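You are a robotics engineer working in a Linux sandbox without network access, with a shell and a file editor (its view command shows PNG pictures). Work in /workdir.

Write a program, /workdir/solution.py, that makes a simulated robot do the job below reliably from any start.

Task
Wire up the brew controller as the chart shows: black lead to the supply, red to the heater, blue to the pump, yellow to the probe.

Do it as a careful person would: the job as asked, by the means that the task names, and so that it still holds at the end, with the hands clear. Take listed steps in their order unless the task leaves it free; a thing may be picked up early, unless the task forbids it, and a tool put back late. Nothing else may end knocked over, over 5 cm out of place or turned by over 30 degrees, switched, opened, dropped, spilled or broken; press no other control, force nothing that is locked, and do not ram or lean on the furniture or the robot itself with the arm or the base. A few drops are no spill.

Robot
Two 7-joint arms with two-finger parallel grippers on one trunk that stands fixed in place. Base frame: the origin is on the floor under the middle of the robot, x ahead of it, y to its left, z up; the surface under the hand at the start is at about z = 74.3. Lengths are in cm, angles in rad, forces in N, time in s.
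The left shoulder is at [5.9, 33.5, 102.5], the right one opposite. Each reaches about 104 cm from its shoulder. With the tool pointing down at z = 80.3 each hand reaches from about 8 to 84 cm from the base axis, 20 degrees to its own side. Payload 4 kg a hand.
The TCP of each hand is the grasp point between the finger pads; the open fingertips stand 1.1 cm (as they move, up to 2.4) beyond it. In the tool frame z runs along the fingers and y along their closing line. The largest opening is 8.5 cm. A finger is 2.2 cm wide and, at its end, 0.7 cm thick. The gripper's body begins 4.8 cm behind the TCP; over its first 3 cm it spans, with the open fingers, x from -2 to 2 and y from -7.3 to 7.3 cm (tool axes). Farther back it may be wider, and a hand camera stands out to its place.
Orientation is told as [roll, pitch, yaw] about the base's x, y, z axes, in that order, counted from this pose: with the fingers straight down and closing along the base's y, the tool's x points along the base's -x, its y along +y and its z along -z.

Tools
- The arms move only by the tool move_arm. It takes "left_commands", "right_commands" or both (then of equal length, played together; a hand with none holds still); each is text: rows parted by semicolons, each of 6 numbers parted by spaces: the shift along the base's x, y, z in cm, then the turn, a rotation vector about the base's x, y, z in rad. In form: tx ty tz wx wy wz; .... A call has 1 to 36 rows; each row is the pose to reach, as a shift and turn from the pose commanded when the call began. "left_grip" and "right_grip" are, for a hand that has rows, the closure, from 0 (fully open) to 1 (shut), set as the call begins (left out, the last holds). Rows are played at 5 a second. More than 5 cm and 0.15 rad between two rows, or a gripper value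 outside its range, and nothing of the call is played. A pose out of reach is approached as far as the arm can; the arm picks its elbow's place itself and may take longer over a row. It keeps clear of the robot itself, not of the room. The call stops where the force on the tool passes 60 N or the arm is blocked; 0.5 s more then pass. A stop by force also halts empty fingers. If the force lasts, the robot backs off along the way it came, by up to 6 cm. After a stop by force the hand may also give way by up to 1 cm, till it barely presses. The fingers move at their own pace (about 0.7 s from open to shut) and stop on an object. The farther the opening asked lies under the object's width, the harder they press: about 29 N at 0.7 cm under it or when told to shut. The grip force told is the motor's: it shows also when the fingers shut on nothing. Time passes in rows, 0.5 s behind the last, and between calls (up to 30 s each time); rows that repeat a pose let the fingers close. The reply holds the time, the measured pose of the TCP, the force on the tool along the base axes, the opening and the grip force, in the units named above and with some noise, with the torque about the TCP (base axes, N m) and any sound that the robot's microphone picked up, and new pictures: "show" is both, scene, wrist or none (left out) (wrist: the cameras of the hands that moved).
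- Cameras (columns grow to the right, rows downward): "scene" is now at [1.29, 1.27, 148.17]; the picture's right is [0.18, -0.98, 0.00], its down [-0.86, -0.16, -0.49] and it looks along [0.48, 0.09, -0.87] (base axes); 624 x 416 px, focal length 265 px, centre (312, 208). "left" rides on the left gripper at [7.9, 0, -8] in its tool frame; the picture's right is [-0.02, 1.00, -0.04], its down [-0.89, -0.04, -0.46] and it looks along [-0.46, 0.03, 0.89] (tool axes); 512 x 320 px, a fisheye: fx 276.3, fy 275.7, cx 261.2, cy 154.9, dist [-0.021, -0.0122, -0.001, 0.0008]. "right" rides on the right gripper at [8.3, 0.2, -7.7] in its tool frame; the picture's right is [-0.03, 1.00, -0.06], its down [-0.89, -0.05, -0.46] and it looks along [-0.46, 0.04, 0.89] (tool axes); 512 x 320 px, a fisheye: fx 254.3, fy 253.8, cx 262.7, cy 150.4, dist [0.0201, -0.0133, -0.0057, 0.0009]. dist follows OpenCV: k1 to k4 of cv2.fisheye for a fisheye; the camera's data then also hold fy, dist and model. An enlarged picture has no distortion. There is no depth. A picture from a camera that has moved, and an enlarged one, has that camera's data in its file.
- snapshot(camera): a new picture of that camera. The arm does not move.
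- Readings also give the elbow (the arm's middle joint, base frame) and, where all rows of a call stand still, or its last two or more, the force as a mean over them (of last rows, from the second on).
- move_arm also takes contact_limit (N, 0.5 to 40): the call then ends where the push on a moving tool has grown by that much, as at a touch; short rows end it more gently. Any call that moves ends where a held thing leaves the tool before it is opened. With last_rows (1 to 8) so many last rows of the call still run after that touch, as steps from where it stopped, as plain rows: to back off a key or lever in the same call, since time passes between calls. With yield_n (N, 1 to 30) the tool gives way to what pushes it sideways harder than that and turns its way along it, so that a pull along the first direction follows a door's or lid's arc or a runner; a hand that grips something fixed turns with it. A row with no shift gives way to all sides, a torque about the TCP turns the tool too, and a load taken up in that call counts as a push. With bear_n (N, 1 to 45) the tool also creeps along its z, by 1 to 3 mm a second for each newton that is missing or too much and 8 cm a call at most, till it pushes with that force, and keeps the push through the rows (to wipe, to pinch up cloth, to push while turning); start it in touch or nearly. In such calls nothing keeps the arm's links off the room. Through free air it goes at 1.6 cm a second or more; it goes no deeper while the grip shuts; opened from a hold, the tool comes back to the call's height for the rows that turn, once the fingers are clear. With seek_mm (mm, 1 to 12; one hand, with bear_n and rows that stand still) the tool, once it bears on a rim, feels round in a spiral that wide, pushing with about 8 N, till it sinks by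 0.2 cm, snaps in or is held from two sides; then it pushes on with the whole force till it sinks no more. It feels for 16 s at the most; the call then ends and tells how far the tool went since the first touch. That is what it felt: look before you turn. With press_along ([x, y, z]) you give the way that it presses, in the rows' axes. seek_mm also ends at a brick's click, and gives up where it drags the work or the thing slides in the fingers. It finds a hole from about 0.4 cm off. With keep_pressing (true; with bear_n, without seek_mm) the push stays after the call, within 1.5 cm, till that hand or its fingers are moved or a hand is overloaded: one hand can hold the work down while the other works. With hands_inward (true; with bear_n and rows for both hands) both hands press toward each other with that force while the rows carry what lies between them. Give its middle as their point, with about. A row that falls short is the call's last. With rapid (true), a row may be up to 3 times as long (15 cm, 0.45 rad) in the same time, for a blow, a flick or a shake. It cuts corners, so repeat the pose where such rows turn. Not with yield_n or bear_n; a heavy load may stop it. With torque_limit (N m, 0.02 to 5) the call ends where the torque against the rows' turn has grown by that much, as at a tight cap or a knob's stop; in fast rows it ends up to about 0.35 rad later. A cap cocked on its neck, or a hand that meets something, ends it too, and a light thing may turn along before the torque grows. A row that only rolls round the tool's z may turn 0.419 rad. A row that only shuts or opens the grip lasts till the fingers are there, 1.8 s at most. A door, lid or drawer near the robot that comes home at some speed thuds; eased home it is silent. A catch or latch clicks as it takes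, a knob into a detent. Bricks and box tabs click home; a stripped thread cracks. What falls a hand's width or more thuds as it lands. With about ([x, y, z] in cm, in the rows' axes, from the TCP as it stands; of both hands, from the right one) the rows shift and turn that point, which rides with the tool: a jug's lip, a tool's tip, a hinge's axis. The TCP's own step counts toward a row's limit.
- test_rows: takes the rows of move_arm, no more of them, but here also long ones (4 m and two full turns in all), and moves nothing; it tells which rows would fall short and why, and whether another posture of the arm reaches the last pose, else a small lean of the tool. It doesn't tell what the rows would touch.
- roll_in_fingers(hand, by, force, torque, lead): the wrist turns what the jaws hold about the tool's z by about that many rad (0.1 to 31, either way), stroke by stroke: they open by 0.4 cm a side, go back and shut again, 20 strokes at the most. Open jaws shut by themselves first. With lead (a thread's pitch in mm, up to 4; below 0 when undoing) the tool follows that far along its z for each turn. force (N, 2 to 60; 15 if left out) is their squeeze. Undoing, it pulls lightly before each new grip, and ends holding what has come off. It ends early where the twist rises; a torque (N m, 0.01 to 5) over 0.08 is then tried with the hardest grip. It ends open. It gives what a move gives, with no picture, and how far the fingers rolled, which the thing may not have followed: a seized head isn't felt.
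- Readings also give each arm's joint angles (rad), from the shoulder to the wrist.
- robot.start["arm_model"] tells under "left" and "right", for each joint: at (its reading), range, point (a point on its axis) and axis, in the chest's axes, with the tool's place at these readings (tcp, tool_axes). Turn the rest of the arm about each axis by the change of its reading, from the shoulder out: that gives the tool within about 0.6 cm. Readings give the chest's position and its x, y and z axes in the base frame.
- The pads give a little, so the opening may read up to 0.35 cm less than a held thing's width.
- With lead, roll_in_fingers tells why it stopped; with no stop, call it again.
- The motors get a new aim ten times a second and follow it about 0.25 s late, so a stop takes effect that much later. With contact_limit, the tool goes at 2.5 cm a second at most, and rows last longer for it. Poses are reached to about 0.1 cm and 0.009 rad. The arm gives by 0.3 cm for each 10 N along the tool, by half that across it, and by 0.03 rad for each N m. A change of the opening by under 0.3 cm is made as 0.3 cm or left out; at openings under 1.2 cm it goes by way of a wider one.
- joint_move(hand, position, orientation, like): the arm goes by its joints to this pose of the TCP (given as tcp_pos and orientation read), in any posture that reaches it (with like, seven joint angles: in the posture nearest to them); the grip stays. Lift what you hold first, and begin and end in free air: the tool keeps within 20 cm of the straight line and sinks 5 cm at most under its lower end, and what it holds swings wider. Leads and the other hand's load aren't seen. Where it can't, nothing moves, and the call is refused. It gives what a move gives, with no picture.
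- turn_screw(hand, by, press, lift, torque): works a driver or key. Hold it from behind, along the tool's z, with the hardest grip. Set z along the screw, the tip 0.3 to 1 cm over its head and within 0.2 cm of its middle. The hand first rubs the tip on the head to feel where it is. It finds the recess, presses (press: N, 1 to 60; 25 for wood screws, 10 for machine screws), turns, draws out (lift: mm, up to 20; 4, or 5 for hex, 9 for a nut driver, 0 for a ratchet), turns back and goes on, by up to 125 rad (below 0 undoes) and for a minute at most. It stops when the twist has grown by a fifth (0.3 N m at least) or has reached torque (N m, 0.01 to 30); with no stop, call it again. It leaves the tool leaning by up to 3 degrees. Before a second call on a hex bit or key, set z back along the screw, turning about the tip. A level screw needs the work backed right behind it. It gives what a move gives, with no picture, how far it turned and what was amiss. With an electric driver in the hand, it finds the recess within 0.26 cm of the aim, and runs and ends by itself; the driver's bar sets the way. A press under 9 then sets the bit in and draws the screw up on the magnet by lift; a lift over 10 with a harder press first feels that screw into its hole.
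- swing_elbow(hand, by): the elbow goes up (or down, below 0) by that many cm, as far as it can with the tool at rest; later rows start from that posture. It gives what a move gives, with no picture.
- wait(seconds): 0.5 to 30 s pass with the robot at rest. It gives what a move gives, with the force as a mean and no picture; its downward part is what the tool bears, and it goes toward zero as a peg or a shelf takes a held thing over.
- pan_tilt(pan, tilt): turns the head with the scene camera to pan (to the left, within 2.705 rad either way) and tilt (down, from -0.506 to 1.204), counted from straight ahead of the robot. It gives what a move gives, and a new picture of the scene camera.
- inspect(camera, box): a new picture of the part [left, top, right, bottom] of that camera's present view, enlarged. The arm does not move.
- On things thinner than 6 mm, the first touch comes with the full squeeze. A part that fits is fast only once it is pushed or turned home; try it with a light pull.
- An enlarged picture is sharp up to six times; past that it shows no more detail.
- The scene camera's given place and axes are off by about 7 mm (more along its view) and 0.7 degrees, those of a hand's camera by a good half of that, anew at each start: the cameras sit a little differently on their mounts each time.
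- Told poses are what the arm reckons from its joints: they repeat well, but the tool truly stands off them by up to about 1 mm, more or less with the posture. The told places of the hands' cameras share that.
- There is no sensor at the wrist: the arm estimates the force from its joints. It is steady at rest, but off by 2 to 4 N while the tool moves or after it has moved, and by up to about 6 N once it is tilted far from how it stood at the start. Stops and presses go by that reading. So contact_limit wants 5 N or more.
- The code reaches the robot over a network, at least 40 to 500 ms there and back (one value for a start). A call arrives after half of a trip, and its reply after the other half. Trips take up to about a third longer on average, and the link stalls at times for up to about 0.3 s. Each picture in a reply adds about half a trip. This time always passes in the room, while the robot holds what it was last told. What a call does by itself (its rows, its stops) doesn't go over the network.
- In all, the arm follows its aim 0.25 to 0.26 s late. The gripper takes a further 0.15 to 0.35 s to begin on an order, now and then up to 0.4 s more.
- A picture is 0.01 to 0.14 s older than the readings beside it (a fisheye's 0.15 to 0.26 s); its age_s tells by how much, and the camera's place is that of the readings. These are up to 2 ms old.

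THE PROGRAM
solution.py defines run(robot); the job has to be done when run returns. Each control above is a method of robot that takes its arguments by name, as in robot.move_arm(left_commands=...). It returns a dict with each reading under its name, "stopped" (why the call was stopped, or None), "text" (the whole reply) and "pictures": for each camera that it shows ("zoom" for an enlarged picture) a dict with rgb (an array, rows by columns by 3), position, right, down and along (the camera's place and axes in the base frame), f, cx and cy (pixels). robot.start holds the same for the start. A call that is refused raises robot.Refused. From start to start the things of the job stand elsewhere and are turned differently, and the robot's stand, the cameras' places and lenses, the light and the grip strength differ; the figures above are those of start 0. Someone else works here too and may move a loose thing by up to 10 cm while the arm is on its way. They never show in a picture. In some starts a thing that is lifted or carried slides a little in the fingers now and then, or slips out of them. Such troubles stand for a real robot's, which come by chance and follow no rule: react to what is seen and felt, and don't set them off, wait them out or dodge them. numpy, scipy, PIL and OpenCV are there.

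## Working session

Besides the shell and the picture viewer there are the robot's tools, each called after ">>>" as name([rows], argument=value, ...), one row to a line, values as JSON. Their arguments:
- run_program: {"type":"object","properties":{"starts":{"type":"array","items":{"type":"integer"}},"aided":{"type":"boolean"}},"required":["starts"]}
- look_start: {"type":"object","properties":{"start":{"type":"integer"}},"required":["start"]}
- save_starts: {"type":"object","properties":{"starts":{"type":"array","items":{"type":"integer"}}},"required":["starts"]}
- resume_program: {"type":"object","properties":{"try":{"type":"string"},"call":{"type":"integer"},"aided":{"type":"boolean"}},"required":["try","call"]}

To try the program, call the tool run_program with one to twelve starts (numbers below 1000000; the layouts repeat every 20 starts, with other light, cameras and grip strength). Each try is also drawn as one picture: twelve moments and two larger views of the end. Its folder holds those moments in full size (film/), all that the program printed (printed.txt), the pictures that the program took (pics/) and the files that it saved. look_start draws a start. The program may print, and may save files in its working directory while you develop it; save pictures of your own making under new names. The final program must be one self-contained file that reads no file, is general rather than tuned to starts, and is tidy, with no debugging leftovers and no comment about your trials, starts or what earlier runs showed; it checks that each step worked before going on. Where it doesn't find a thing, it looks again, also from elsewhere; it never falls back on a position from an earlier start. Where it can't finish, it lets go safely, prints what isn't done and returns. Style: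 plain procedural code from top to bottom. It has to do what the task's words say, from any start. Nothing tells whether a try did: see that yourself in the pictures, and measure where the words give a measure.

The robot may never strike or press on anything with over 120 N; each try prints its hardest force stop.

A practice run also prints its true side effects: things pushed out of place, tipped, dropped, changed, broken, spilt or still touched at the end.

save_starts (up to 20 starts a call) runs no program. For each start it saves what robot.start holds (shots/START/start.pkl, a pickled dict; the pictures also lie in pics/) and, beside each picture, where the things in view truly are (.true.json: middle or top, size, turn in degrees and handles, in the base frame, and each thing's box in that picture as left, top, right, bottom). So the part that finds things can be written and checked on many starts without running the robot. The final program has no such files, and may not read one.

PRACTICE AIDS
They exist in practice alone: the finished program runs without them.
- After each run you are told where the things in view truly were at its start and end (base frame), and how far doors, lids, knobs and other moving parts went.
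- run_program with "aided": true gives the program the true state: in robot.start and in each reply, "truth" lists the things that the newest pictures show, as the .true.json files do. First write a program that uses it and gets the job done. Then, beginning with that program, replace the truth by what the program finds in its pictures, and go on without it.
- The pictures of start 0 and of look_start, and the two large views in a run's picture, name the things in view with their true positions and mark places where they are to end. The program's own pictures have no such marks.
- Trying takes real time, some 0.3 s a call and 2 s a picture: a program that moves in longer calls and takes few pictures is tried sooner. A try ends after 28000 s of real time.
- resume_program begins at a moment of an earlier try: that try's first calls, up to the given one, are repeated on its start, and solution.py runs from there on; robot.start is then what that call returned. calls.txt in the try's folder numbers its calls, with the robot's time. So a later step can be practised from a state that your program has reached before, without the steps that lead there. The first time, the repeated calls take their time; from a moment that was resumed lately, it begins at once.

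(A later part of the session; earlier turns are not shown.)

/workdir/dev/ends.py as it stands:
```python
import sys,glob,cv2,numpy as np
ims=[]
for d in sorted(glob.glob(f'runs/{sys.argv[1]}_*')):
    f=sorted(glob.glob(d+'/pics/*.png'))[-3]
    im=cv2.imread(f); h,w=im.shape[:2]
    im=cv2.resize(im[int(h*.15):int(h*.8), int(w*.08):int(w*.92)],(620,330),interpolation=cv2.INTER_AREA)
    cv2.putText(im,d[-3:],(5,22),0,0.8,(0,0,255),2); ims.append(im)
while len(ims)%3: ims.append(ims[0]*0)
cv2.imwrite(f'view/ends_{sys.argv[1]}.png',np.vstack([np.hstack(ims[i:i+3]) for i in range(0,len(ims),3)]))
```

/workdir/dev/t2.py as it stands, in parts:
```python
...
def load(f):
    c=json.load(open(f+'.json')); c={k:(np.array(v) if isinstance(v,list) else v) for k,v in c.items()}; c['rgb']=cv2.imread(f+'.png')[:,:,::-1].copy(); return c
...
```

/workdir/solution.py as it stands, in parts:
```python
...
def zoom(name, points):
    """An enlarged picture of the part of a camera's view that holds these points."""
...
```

View /workdir/view/ends_035.png

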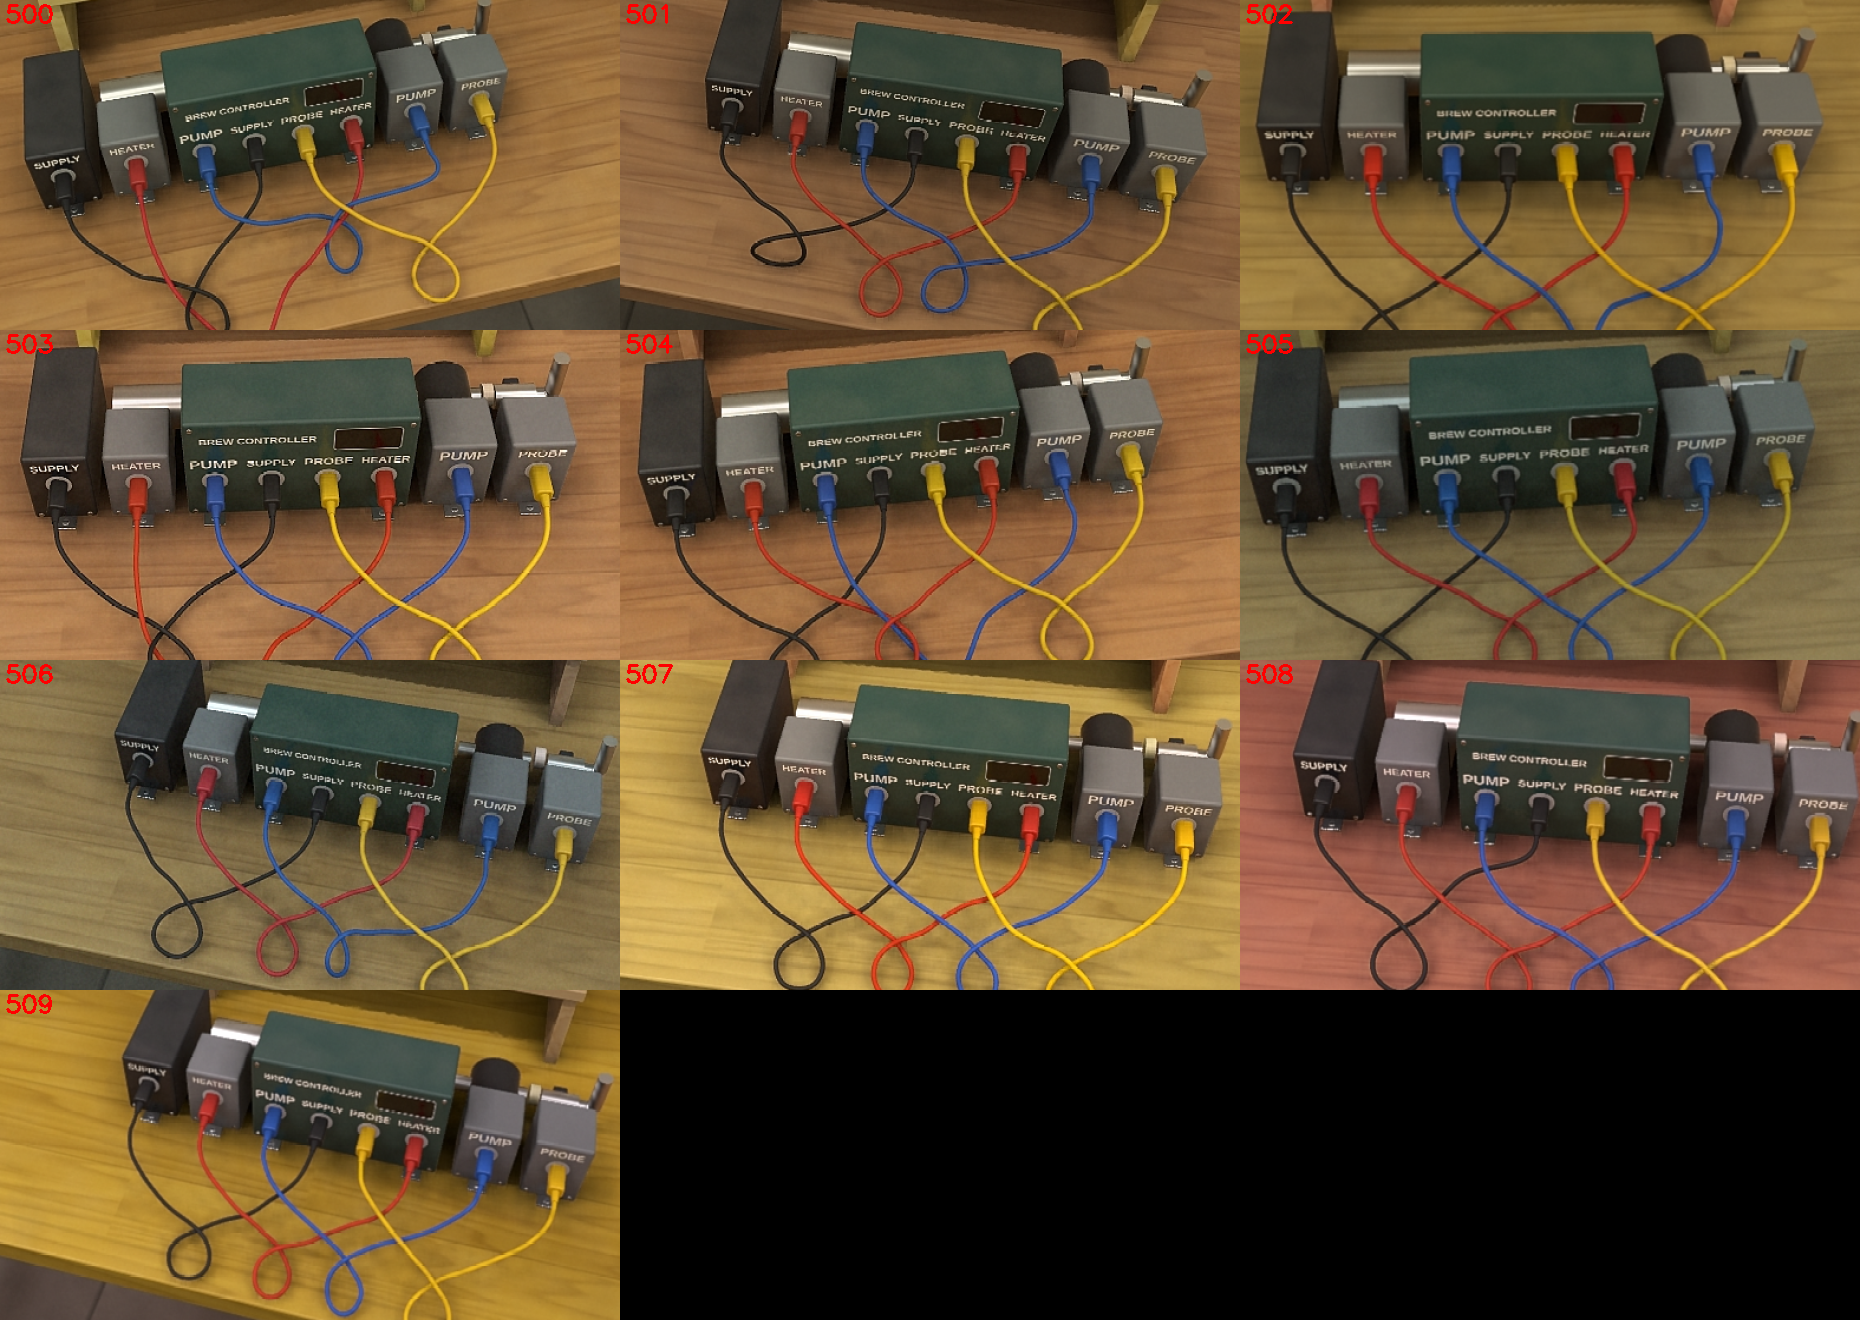

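>>> run_program(starts=[510,511,512,513,514,515,516,517,518,519], aided=false)

```text
start 510: the program ran to its end; ended at 815 s after 323 calls; force stops 0; side effects: none; picture: runs/036_start510/film.png
truly, at the start (base frame, cm): black lead middle [64.3, -33.9, 73.4]; black plug middle [52.4, -25.7, 73.8], turned -116.0 degrees; black plug middle [51.1, -39.8, 73.8], turned -86.0 degrees; red lead middle [47.3, 39.3, 73.4]; red plug middle [59.4, 42.5, 73.8], turned -82.0 degrees; red plug middle [60.6, 40.7, 73.8], turned -82.0 degrees; blue lead middle [48.5, 30.3, 73.4]; blue plug middle [37.8, 21.7, 73.8], turned -42.0 degrees; blue plug middle [44.8, 17.5, 73.8], turned -19.0 degrees; yellow lead middle [58.5, -47.7, 73.4]; yellow plug middle [69.2, -41.1, 73.8], turned -79.0 degrees; yellow plug middle [72.4, -45.4, 73.8], turned -67.0 degrees
truly, at the end (base frame, cm): black lead middle [42.1, 8.2, 75.3]; black plug middle [51.0, 18.8, 77.8], turned 98.0 degrees; black plug middle [53.4, 0.0, 77.8], turned 97.0 degrees; red lead middle [44.2, -0.9, 75.8]; red plug middle [54.8, -9.8, 77.8], turned 109.0 degrees; red plug middle [51.9, 11.7, 77.8], turned 100.0 degrees; blue lead middle [44.7, -7.3, 75.7]; blue plug middle [52.7, 4.9, 77.8], turned 99.0 degrees; blue plug middle [55.9, -16.8, 77.8], turned 98.0 degrees; yellow lead middle [45.3, -15.7, 75.6]; yellow plug middle [57.0, -23.7, 77.8], turned -83.0 degrees; yellow plug middle [54.3, -4.9, 77.8], turned -82.0 degrees

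start 511: the program ran to its end; ended at 807 s after 327 calls; force stops 0; side effects: none; picture: runs/036_start511/film.png
truly, at the start (base frame, cm): black lead middle [70.9, -14.8, 74.2]; black plug middle [59.4, -8.2, 74.7], turned -111.0 degrees; black plug middle [59.1, -10.1, 74.7], turned -114.0 degrees; red lead middle [35.5, 47.6, 74.2]; red plug middle [32.7, 60.9, 74.7], turned 6.0 degrees; red plug middle [44.3, 57.5, 74.7], turned -81.0 degrees; blue lead middle [61.6, 52.8, 74.2]; blue plug middle [50.0, 49.4, 74.7], turned -45.0 degrees; blue plug middle [50.1, 44.8, 74.7], turned -64.0 degrees; yellow lead middle [69.0, -33.3, 74.2]; yellow plug middle [73.5, -21.7, 74.7], turned -39.0 degrees; yellow plug middle [79.4, -23.4, 74.7], turned -58.0 degrees; wiring chart middle [82.8, 24.7, 97.7], turned -76.0 degrees
truly, at the end (base frame, cm): black lead middle [40.6, 26.3, 76.1]; black plug middle [48.0, 38.0, 78.8], turned 105.0 degrees; black plug middle [52.6, 19.7, 78.8], turned 103.0 degrees; red lead middle [44.3, 17.0, 77.1]; red plug middle [55.2, 9.7, 78.8], turned 105.0 degrees; red plug middle [49.7, 31.2, 78.8], turned -75.0 degrees; blue lead middle [43.8, 12.0, 77.0]; blue plug middle [51.3, 24.7, 78.8], turned 104.0 degrees; blue plug middle [56.9, 3.2, 78.8], turned 103.0 degrees; yellow lead middle [46.4, 2.7, 76.7]; yellow plug middle [58.8, -3.5, 78.8], turned -76.0 degrees; yellow plug middle [54.1, 14.8, 78.8], turned -76.0 degrees

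start 512: the program ran to its end; ended at 810 s after 302 calls; force stops 0; side effects: none; picture: runs/036_start512/film.png
truly, at the start (base frame, cm): black lead middle [80.6, -3.0, 74.7]; black plug middle [68.7, 2.0, 75.2], turned -96.0 degrees; black plug middle [67.2, -3.6, 75.2], turned -118.0 degrees; red lead middle [47.7, 76.7, 74.7]; red plug middle [61.2, 75.0, 75.2], turned -104.0 degrees; red plug middle [58.9, 70.9, 75.2], turned -114.0 degrees; blue lead middle [62.4, 61.1, 74.7]; blue plug middle [48.7, 60.6, 75.2], turned -82.0 degrees; blue plug middle [50.8, 56.6, 75.2], turned -90.0 degrees; yellow lead middle [74.9, -10.7, 74.8]; yellow plug middle [82.4, -1.0, 75.2], turned -68.0 degrees; yellow plug middle [90.0, -7.7, 75.2], turned -69.0 degrees
truly, at the end (base frame, cm): black lead middle [50.2, 35.7, 76.7]; black plug middle [57.6, 47.3, 79.2], turned 105.0 degrees; black plug middle [62.2, 29.0, 79.2], turned 104.0 degrees; red lead middle [52.8, 27.4, 76.8]; red plug middle [64.7, 19.3, 79.2], turned -76.0 degrees; red plug middle [59.4, 40.4, 79.2], turned -75.0 degrees; blue lead middle [54.6, 20.6, 77.4]; blue plug middle [66.7, 12.5, 79.2], turned -76.0 degrees; blue plug middle [61.0, 33.7, 79.2], turned 105.0 degrees; yellow lead middle [56.2, 12.9, 77.4]; yellow plug middle [68.6, 5.8, 79.2], turned 104.0 degrees; yellow plug middle [63.7, 24.1, 79.2], turned 102.0 degrees

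start 513: the program ran to its end; ended at 755 s after 301 calls; force stops 0; side effects: none; picture: runs/036_start513/film.png
truly, at the start (base frame, cm): black lead middle [71.0, -27.5, 74.7]; black plug middle [58.2, -30.9, 75.2], turned -33.0 degrees; black plug middle [63.9, -39.4, 75.1], turned -40.0 degrees; red lead middle [53.1, 48.0, 74.7]; red plug middle [67.5, 50.5, 75.1], turned -79.0 degrees; red plug middle [63.4, 41.8, 75.1], turned -93.0 degrees; blue lead middle [53.4, 23.3, 74.7]; blue plug middle [43.1, 18.9, 75.1], turned -78.0 degrees; blue plug middle [48.6, 9.6, 75.1], turned -44.0 degrees; yellow lead middle [51.7, -39.4, 74.7]; yellow plug middle [60.5, -47.4, 75.1], turned -156.0 degrees; yellow plug middle [56.5, -53.5, 75.1], turned -153.0 degrees; wiring chart middle [85.0, 1.9, 99.4], turned -83.0 degrees
truly, at the end (base frame, cm): black lead middle [44.6, 8.2, 76.6]; black plug middle [54.8, 0.2, 79.0], turned 95.0 degrees; black plug middle [52.8, 19.1, 79.0], turned 98.0 degrees; red lead middle [43.6, 1.0, 76.9]; red plug middle [55.9, -9.4, 79.0], turned -84.0 degrees; red plug middle [53.6, 11.8, 79.0], turned -83.0 degrees; blue lead middle [46.7, -6.7, 76.7]; blue plug middle [54.2, 4.9, 79.0], turned 97.0 degrees; blue plug middle [57.0, -16.6, 79.0], turned 96.0 degrees; yellow lead middle [46.5, -15.4, 76.8]; yellow plug middle [58.0, -23.6, 79.0], turned -84.0 degrees; yellow plug middle [55.6, -4.7, 79.0], turned -83.0 degrees

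start 514: the program ran to its end; ended at 755 s after 299 calls; force stops 0; side effects: none; picture: runs/036_start514/film.png
truly, at the start (base frame, cm): black lead middle [76.8, -31.8, 73.9]; black plug middle [62.3, -31.5, 74.4], turned -85.0 degrees; black plug middle [65.7, -36.2, 74.4], turned -90.0 degrees; red lead middle [64.3, 50.4, 73.9]; red plug middle [76.1, 43.2, 74.4], turned -133.0 degrees; red plug middle [73.2, 42.1, 74.4], turned -115.0 degrees; blue lead middle [60.6, 25.7, 73.9]; blue plug middle [49.8, 26.5, 74.4], turned -112.0 degrees; blue plug middle [48.9, 18.4, 74.4], turned -99.0 degrees; yellow lead middle [73.9, -56.6, 73.9]; yellow plug middle [78.5, -43.3, 74.4], turned -28.0 degrees; yellow plug middle [86.7, -50.4, 74.4], turned -57.0 degrees
truly, at the end (base frame, cm): black lead middle [48.2, 7.8, 75.9]; black plug middle [57.4, 18.2, 78.5], turned 96.0 degrees; black plug middle [59.0, -0.6, 78.5], turned 94.0 degrees; red lead middle [49.4, -0.7, 75.9]; red plug middle [59.9, -10.8, 78.5], turned -86.0 degrees; red plug middle [58.1, 11.1, 78.5], turned -84.0 degrees; blue lead middle [50.9, -8.5, 76.8]; blue plug middle [60.6, -17.6, 78.5], turned -86.0 degrees; blue plug middle [58.6, 4.4, 78.5], turned 95.0 degrees; yellow lead middle [49.9, -15.9, 76.5]; yellow plug middle [61.4, -24.6, 78.5], turned -86.0 degrees; yellow plug middle [59.7, -5.8, 78.5], turned -85.0 degrees

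start 515: the program ran to its end; ended at 901 s after 337 calls; force stops 0; side effects: none; picture: runs/036_start515/film.png
truly, at the start (base frame, cm): black lead middle [71.7, -25.8, 75.1]; black plug middle [58.6, -27.2, 75.6], turned -80.0 degrees; black plug middle [59.4, -29.0, 75.6], turned -87.0 degrees; red lead middle [63.0, 41.2, 75.3]; red plug middle [75.1, 46.1, 75.6], turned -54.0 degrees; red plug middle [74.7, 41.5, 75.6], turned -44.0 degrees; blue lead middle [61.2, 36.3, 75.1]; blue plug middle [51.8, 36.0, 75.6], turned -91.0 degrees; blue plug middle [48.8, 33.9, 75.6], turned -103.0 degrees; yellow lead middle [59.3, -32.0, 75.2]; yellow plug middle [72.4, -32.3, 75.6], turned -125.0 degrees; yellow plug middle [71.3, -34.5, 75.6], turned -111.0 degrees
truly, at the end (base frame, cm): black lead middle [42.1, 16.5, 77.5]; black plug middle [53.5, 9.0, 79.6], turned -84.0 degrees; black plug middle [50.8, 27.6, 79.7], turned -80.0 degrees; red lead middle [44.1, 8.8, 77.7]; red plug middle [51.8, 20.6, 79.7], turned -80.0 degrees; red plug middle [55.0, -1.2, 79.6], turned 4.0 degrees; blue lead middle [44.6, 3.9, 78.6]; blue plug middle [52.8, 13.9, 79.7], turned 99.0 degrees; blue plug middle [56.0, -8.0, 79.7], turned 98.0 degrees; yellow lead middle [45.3, -6.6, 77.8]; yellow plug middle [57.2, -14.9, 79.7], turned -83.0 degrees; yellow plug middle [54.5, 3.9, 79.7], turned -82.0 degrees

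start 516: the program ran to its end; ended at 794 s after 304 calls; force stops 0; side effects: none; picture: runs/036_start516/film.png
truly, at the start (base frame, cm): black lead middle [67.2, -20.2, 75.0]; black plug middle [56.6, -13.5, 75.5], turned -134.0 degrees; black plug middle [54.6, -16.1, 75.5], turned -115.0 degrees; red lead middle [49.6, 50.4, 75.0]; red plug middle [55.2, 62.9, 75.5], turned -33.0 degrees; red plug middle [62.1, 56.1, 75.5], turned -57.0 degrees; blue lead middle [63.1, 47.1, 75.0]; blue plug middle [52.3, 44.2, 75.5], turned -103.0 degrees; blue plug middle [55.8, 36.8, 75.5], turned -85.0 degrees; yellow lead middle [58.2, -24.6, 75.0]; yellow plug middle [71.0, -30.5, 75.5], turned -141.0 degrees; yellow plug middle [65.0, -35.8, 75.5], turned -136.0 degrees
truly, at the end (base frame, cm): black lead middle [52.2, 25.6, 77.3]; black plug middle [62.8, 17.4, 79.4], turned 94.0 degrees; black plug middle [61.4, 36.3, 79.4], turned -80.0 degrees; red lead middle [53.1, 17.6, 77.0]; red plug middle [63.6, 7.7, 79.4], turned -86.0 degrees; red plug middle [62.0, 29.1, 79.4], turned -84.0 degrees; blue lead middle [53.8, 10.3, 77.5]; blue plug middle [62.4, 22.2, 79.4], turned 95.0 degrees; blue plug middle [64.4, 0.5, 79.3], turned 94.0 degrees; yellow lead middle [53.9, 2.3, 77.1]; yellow plug middle [65.1, -6.5, 79.4], turned -86.0 degrees; yellow plug middle [63.4, 12.5, 79.4], turned -85.0 degrees

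start 517: the program ran to its end; ended at 880 s after 332 calls; force stops 0; side effects: none; picture: runs/036_start517/film.png
truly, at the start (base frame, cm): black lead middle [62.2, -24.0, 74.5]; black plug middle [52.8, -17.2, 74.9], turned -116.0 degrees; black plug middle [49.3, -19.6, 74.9], turned -111.0 degrees; red lead middle [46.1, 49.6, 74.4]; red plug middle [57.4, 55.4, 74.9], turned -82.0 degrees; red plug middle [59.3, 52.2, 74.9], turned -65.0 degrees; blue lead middle [53.5, 38.8, 74.4]; blue plug middle [40.6, 39.4, 74.9], turned -76.0 degrees; blue plug middle [40.9, 33.3, 74.9], turned -90.0 degrees; yellow lead middle [62.0, -27.9, 74.4]; yellow plug middle [75.6, -27.3, 74.9], turned -93.0 degrees; yellow plug middle [74.8, -32.7, 74.9], turned -101.0 degrees
truly, at the end (base frame, cm): black lead middle [42.3, 19.9, 76.5]; black plug middle [51.6, 12.3, 79.1], turned 93.0 degrees; black plug middle [50.4, 31.1, 79.1], turned -50.0 degrees; red lead middle [40.2, 12.9, 76.9]; red plug middle [52.3, 1.9, 79.0], turned -87.0 degrees; red plug middle [50.9, 24.1, 79.1], turned -86.0 degrees; blue lead middle [41.2, 7.4, 78.3]; blue plug middle [51.3, 17.4, 79.0], turned 94.0 degrees; blue plug middle [52.7, -4.8, 79.0], turned 93.0 degrees; yellow lead middle [42.1, -2.7, 77.3]; yellow plug middle [53.4, -11.7, 79.1], turned -69.0 degrees; yellow plug middle [52.2, 7.1, 79.0], turned -86.0 degrees

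start 518: the program ran to its end; ended at 883 s after 348 calls; force stops 0; side effects: none; picture: runs/036_start518/film.png
truly, at the start (base frame, cm): black lead middle [61.8, 1.5, 80.0]; black plug middle [56.3, -4.3, 75.6], turned -25.0 degrees; black plug middle [55.8, -8.5, 75.6], turned -26.0 degrees; red lead middle [66.3, 49.1, 75.0]; red plug middle [78.3, 53.7, 75.5], turned -64.0 degrees; red plug middle [77.0, 49.1, 75.6], turned -22.0 degrees; blue lead middle [80.5, 36.7, 75.1]; blue plug middle [66.5, 38.0, 75.5], turned -94.0 degrees; blue plug middle [69.5, 39.4, 75.5], turned -85.0 degrees; yellow lead middle [83.0, -28.8, 75.0]; yellow plug middle [83.6, -16.1, 75.5], turned -11.0 degrees; yellow plug middle [90.7, -16.4, 75.5], turned -26.0 degrees
truly, at the end (base frame, cm): black lead middle [56.9, 19.1, 78.4]; black plug middle [65.2, 10.8, 79.7], turned 93.0 degrees; black plug middle [64.2, 29.6, 79.7], turned 129.0 degrees; red lead middle [55.4, 11.5, 77.8]; red plug middle [65.8, 0.4, 79.7], turned -87.0 degrees; red plug middle [64.6, 22.6, 79.7], turned -85.0 degrees; blue lead middle [56.5, 4.7, 78.1]; blue plug middle [66.2, -6.3, 79.7], turned -88.0 degrees; blue plug middle [64.9, 15.9, 79.7], turned -102.0 degrees; yellow lead middle [55.8, -4.5, 77.4]; yellow plug middle [66.8, -13.3, 79.7], turned -88.0 degrees; yellow plug middle [65.7, 5.6, 79.6], turned -87.0 degrees

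start 519: the program ran to its end; ended at 753 s after 302 calls; force stops 0; side effects: none; picture: runs/036_start519/film.png
truly, at the start (base frame, cm): black lead middle [76.8, -26.9, 75.0]; black plug middle [66.4, -19.8, 75.5], turned -110.0 degrees; black plug middle [63.8, -22.7, 75.5], turned -119.0 degrees; red lead middle [55.5, 49.3, 75.2]; red plug middle [68.5, 50.0, 75.5], turned -96.0 degrees; red plug middle [68.3, 44.6, 75.5], turned -104.0 degrees; blue lead middle [56.1, 47.0, 75.1]; blue plug middle [43.8, 41.8, 75.5], turned -50.0 degrees; blue plug middle [47.4, 36.7, 75.5], turned -55.0 degrees; yellow lead middle [68.1, -46.9, 75.0]; yellow plug middle [70.5, -33.3, 75.5], turned -26.0 degrees; yellow plug middle [75.9, -36.0, 75.5], turned -21.0 degrees
truly, at the end (base frame, cm): black lead middle [45.1, 16.8, 76.9]; black plug middle [53.0, 28.2, 79.5], turned 103.0 degrees; black plug middle [56.9, 9.7, 79.5], turned 100.0 degrees; red lead middle [47.3, 8.4, 77.1]; red plug middle [59.0, -0.2, 79.5], turned -78.0 degrees; red plug middle [54.5, 21.2, 79.5], turned -77.0 degrees; blue lead middle [48.7, 1.8, 77.6]; blue plug middle [60.5, -7.0, 79.5], turned -107.0 degrees; blue plug middle [55.8, 14.5, 79.5], turned 103.0 degrees; yellow lead middle [49.8, -6.8, 77.4]; yellow plug middle [62.2, -13.8, 79.5], turned -78.0 degrees; yellow plug middle [58.2, 4.7, 79.5], turned -76.0 degrees
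```

```bash
cd /workdir && python3 dev/ends.py 036; for d in runs/035_* runs/036_*; do echo -n "$d: [$(cat $d/printed.txt)] "; python3 - $d <<'E'
import sys,glob,json,numpy as np
fs=sorted(glob.glob(sys.argv[1]+'/pics/*zoom.json'))
s=''
for f in fs:
    j=json.load(open(f)); p=j.get('position') or j.get('camera',{}).get('position'); a=j.get('along')
    s+='H' if p[2]>135 else 'c' if a[2]<-0.7 else 's'
print(s[3:].replace('HHH','|'))
E
done; cmp solution.py runs/036_start519/solution.py && echo same
```

```text
runs/035_start500: [] |cccs|cs|cs|cs|c|cs|cs|cs|cs|
runs/035_start501: [] |cs|cs|cs|cs|cs|cs|cs|cs|
runs/035_start502: [] |cs|cc|cs|cs|cs|cs|cc|cc|
runs/035_start503: [] |cs|cc|cc|cc|cc|cc|cc|cs|
runs/035_start504: [] |cs|cs|cs|cs|ss|cc|cc|cs|
runs/035_start505: [] |c|cs|cs|cs|cs|cs|cs|cs|cs|
runs/035_start506: [] |cs|cs|cc|cs|cs|cs|cs|cs|
runs/035_start507: [] |ccs|cs|cs|cs|cs|cs|cs|cs|
runs/035_start508: [] |cs|cs|cc|cs|cc|cc|cs|cs|cs|
runs/035_start509: [] |cs|cs|cs|cs|cs|cs|ccccc|cs|cs|
runs/036_start510: [] |cs|cs||cs|cs|cs|cs|cc|cs|
runs/036_start511: [] |c||ss|cs|cs|cs|cs|cs|cs|cs|
runs/036_start512: [] |cs|cs|cs|cs|cs|cs|cs|cs|
runs/036_start513: [] |cs|cs|cs|cs|cs|cs|cc|cs|
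runs/036_start514: [] |cs|cs|cs|cs|cs|cc|cc|cs|
runs/036_start515: [] |c|c|cs|cs|cs|cs|cs|cs|cs|cs|
runs/036_start516: [] |ccs|cc|cc|cc|cc|cc|cc|cs|
runs/036_start517: [] |ccccc|sc|ss|cs|cs|cs|ccs|cs|cs|cs|
runs/036_start518: [] |ccs|cc|cc|cc||cc|cc|cc|cc|cs|
runs/036_start519: [] |cs|cs|cs|cs|cs|cs|cs|cs|
same
```

View /workdir/view/ends_036.png

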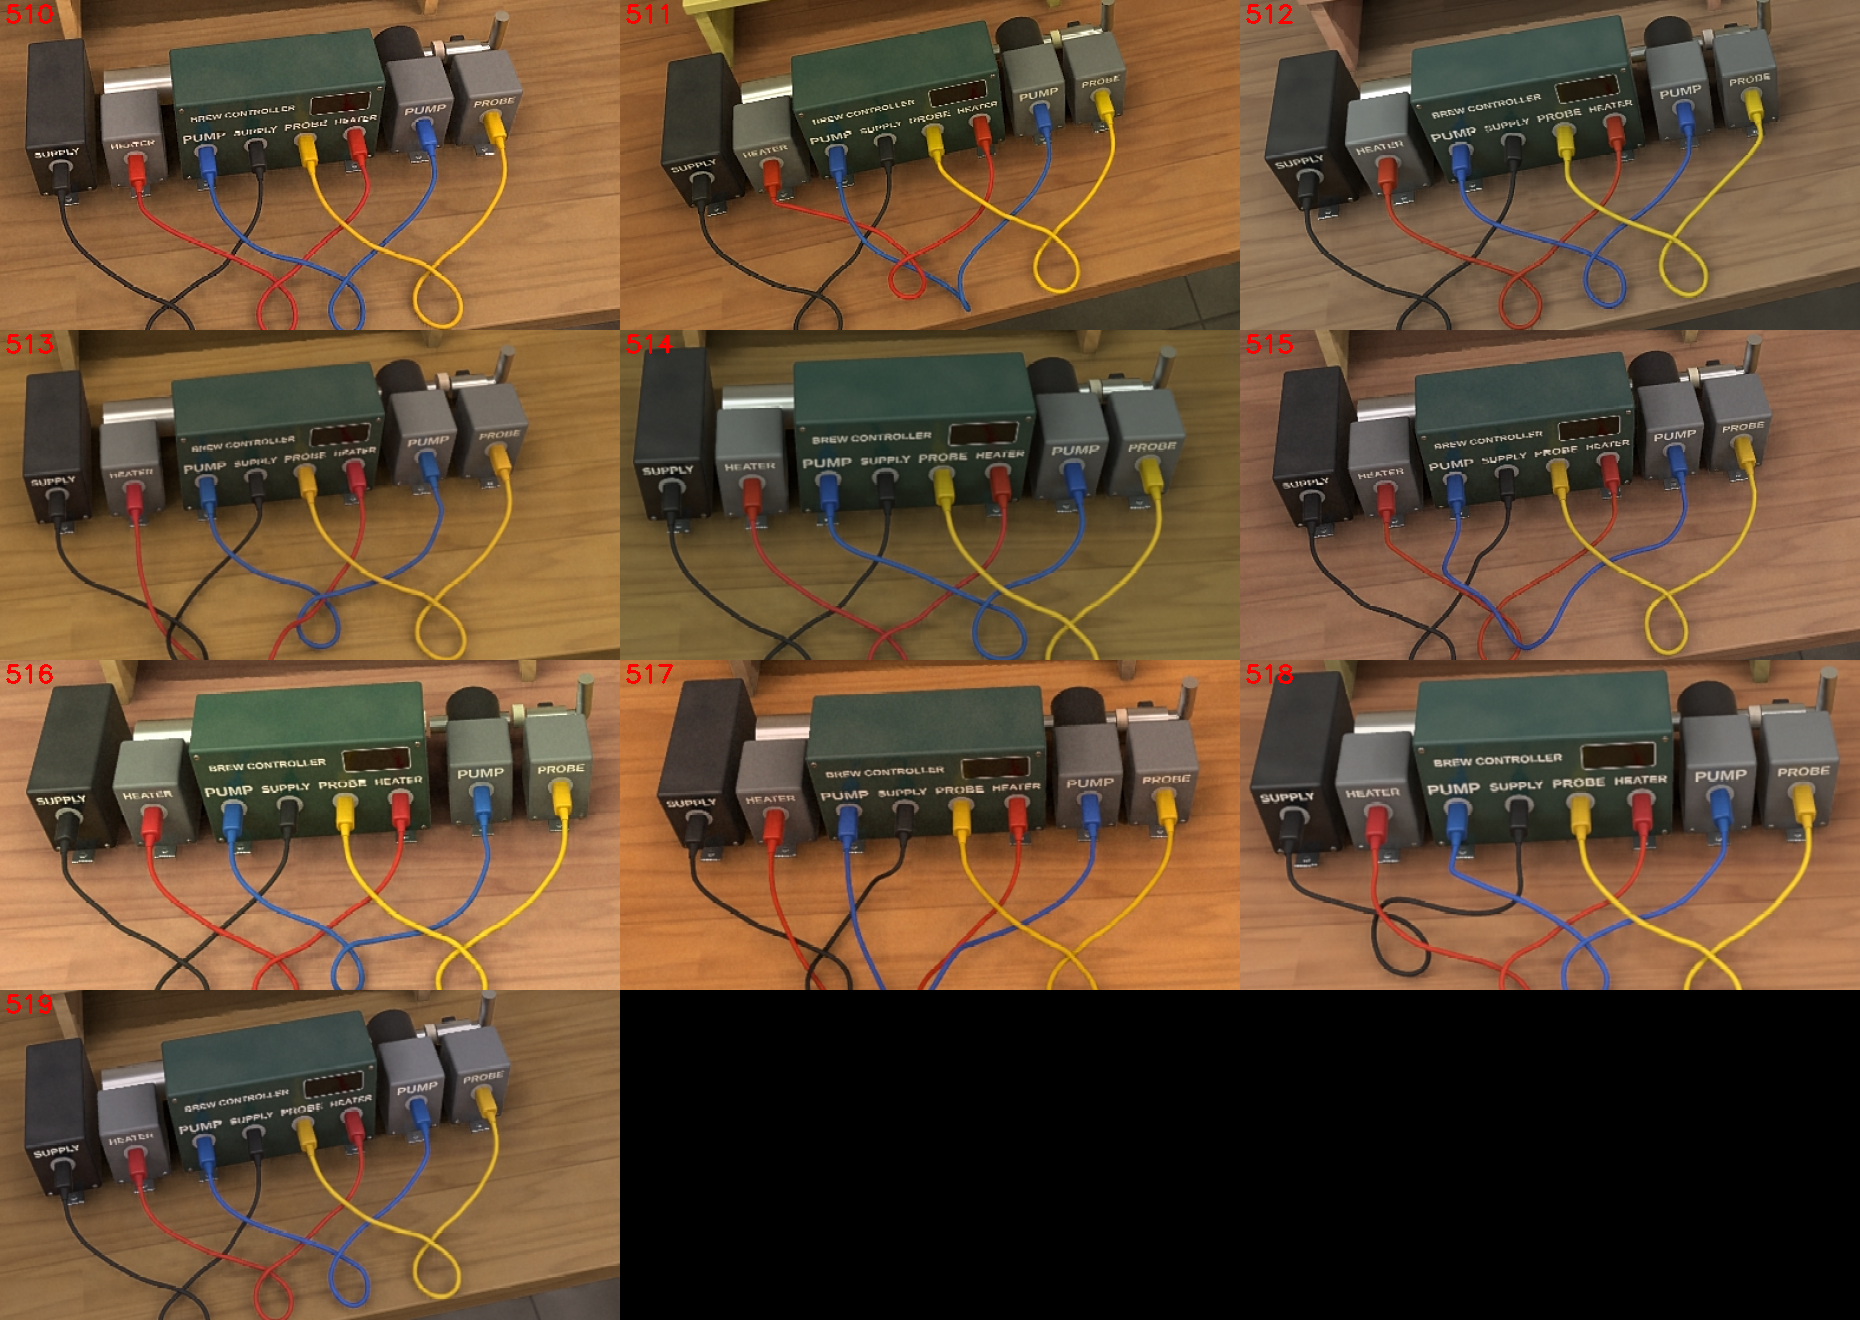

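```bash
cd /workdir && cat > dev/extra.py <<'E'
import glob,json,cv2,numpy as np
want={'035_start500':[4,5,6],'035_start505':[0,1,2],'035_start508':[6,7,8],'035_start509':[6,7,8],'036_start510':[2,3,4],'036_start511':[0,1,2],'036_start515':[0,1,2],'036_start517':[0,1,2,5,6,7],'036_start518':[3,4,5,6,7,8]}
rows=[]
for d,idx in want.items():
    fs=[f for f in sorted(glob.glob(f'runs/{d}/pics/*zoom.json')) if json.load(open(f))['position'][2]>135][3:]
    tiles=[]
    for i in idx:
        a,l,r=[cv2.resize(cv2.imread(f[:-4]+'png'),(215,170),interpolation=cv2.INTER_AREA) for f in fs[3*i:3*i+3]]
        t=np.hstack([l,a,r,np.zeros((170,8,3),np.uint8)]); cv2.putText(t,f'{d[-3:]} #{i}',(3,16),0,0.55,(0,0,255),2); tiles.append(t)
    rows+=[np.hstack(tiles[j:j+3]) for j in range(0,len(tiles),3)]
cv2.imwrite('view/extra.png',np.vstack(rows))
E
python3 dev/extra.py
```

```text
(no output)
```

View /workdir/view/extra.png

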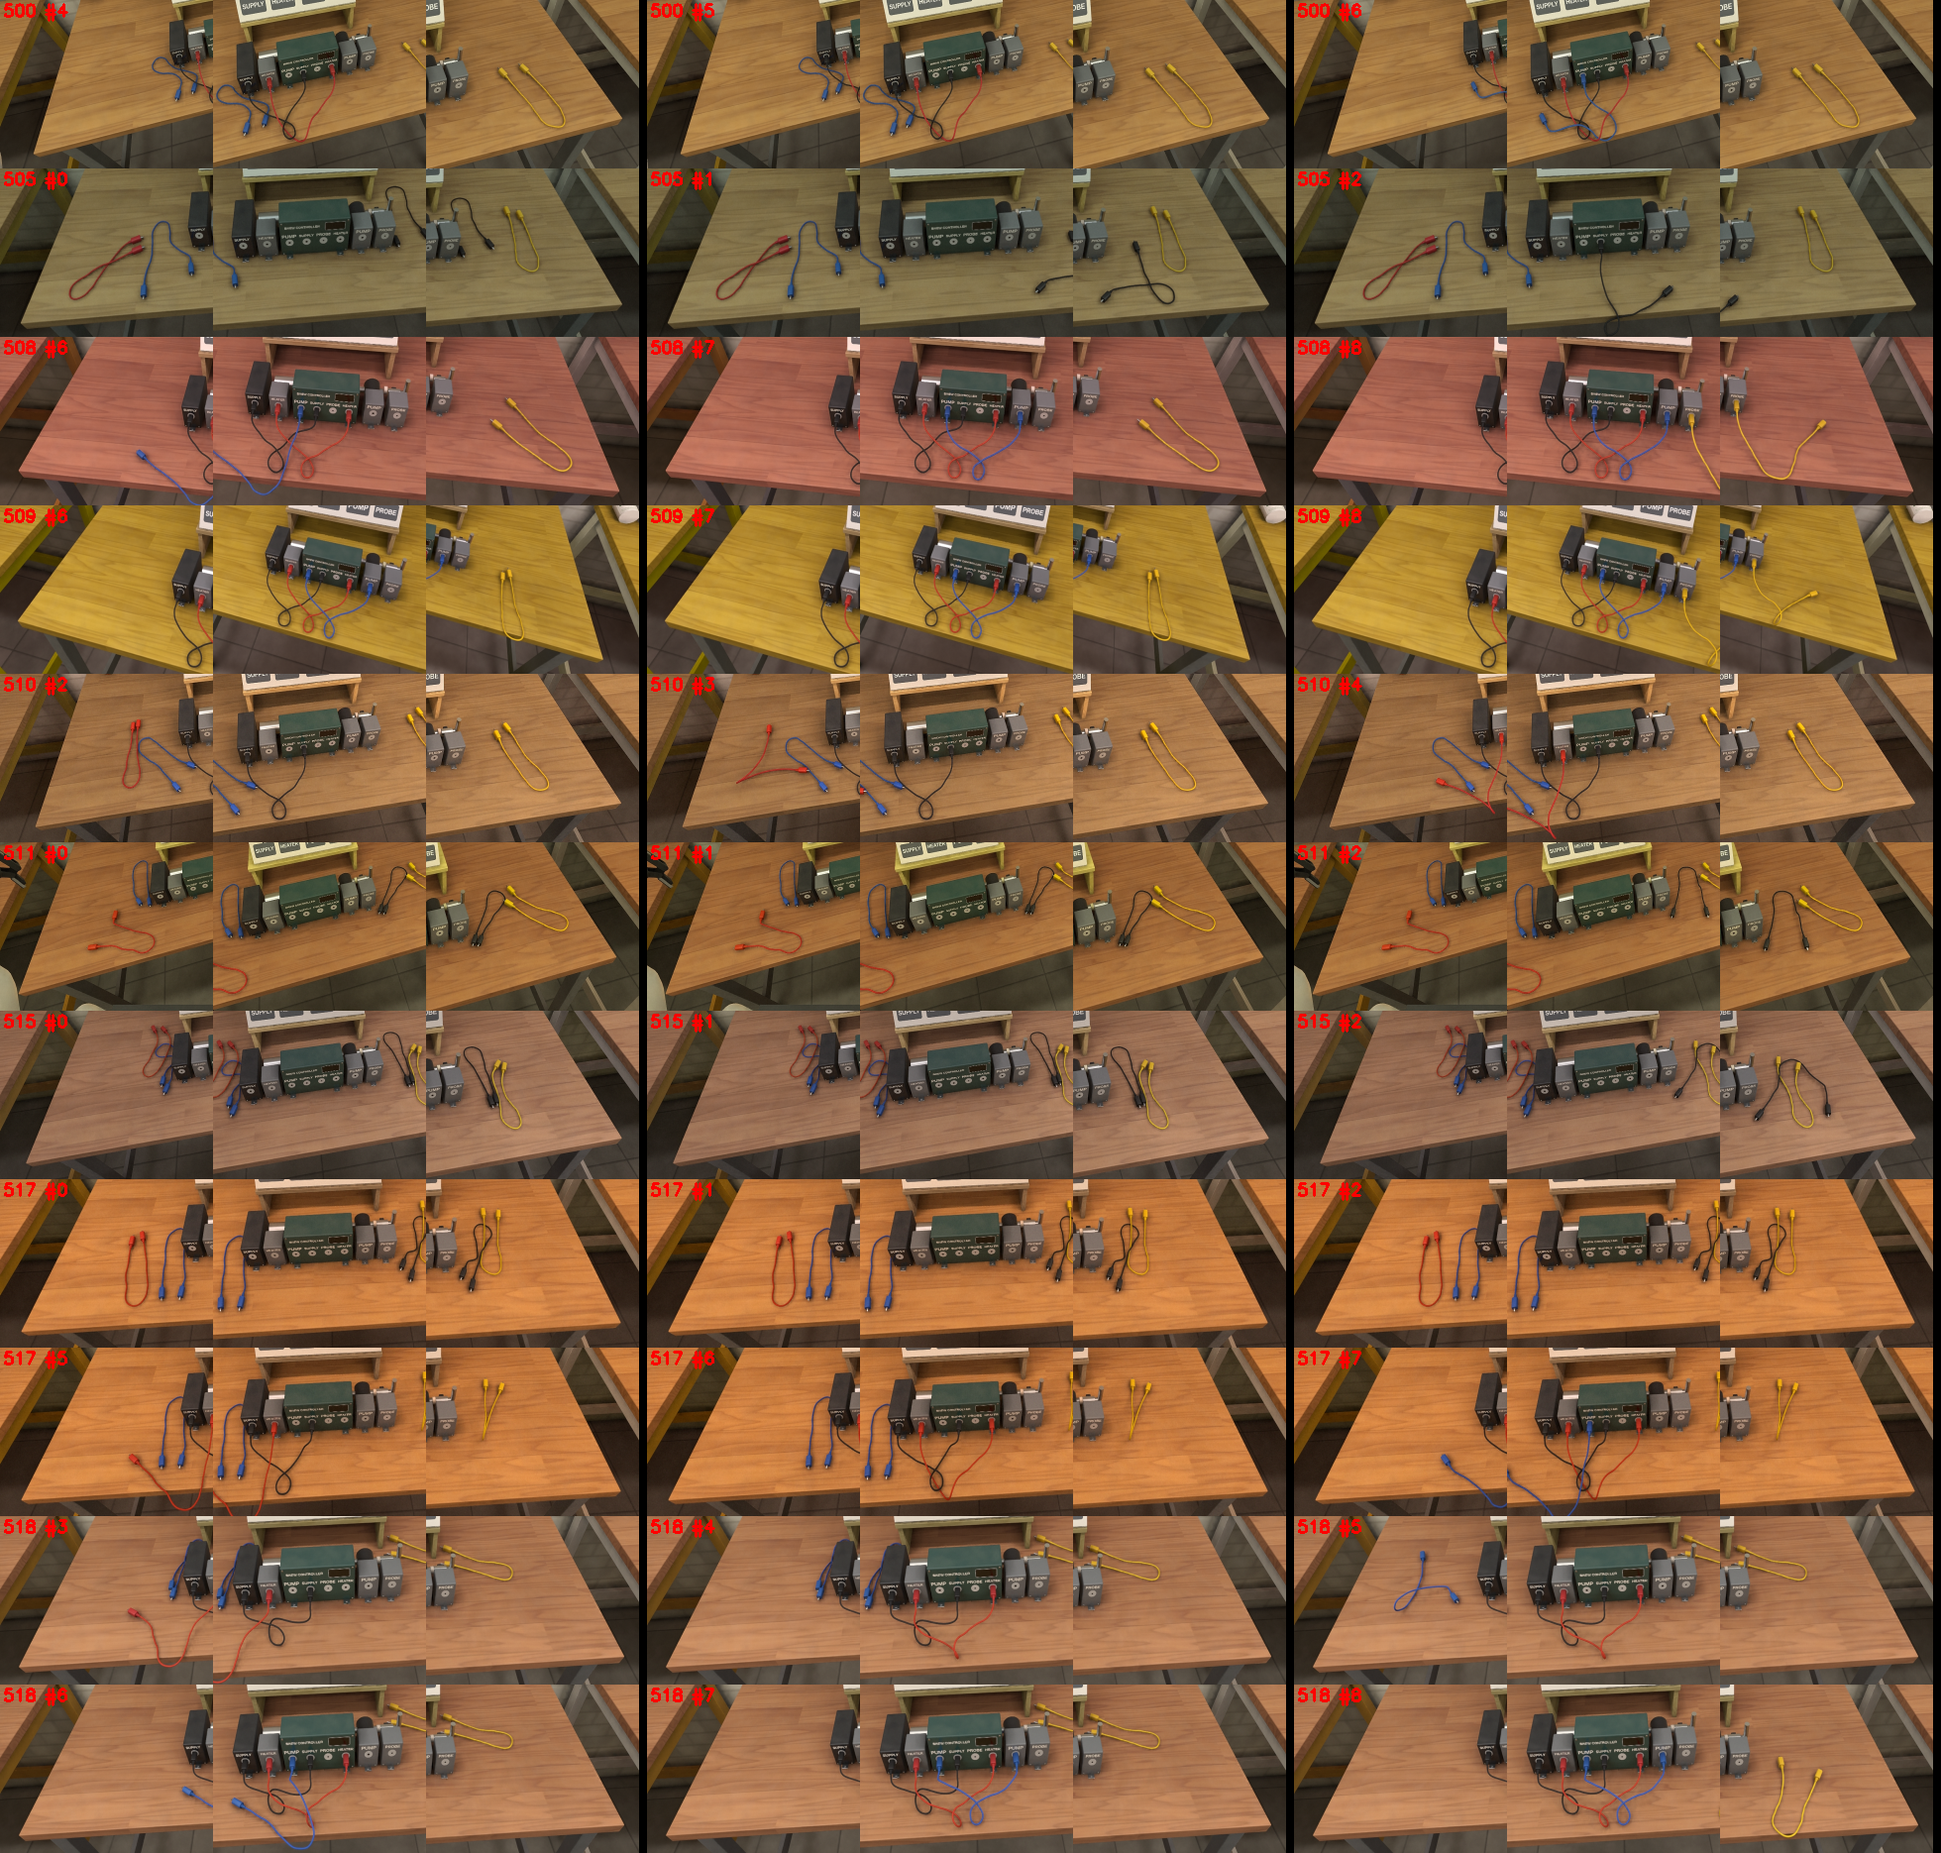

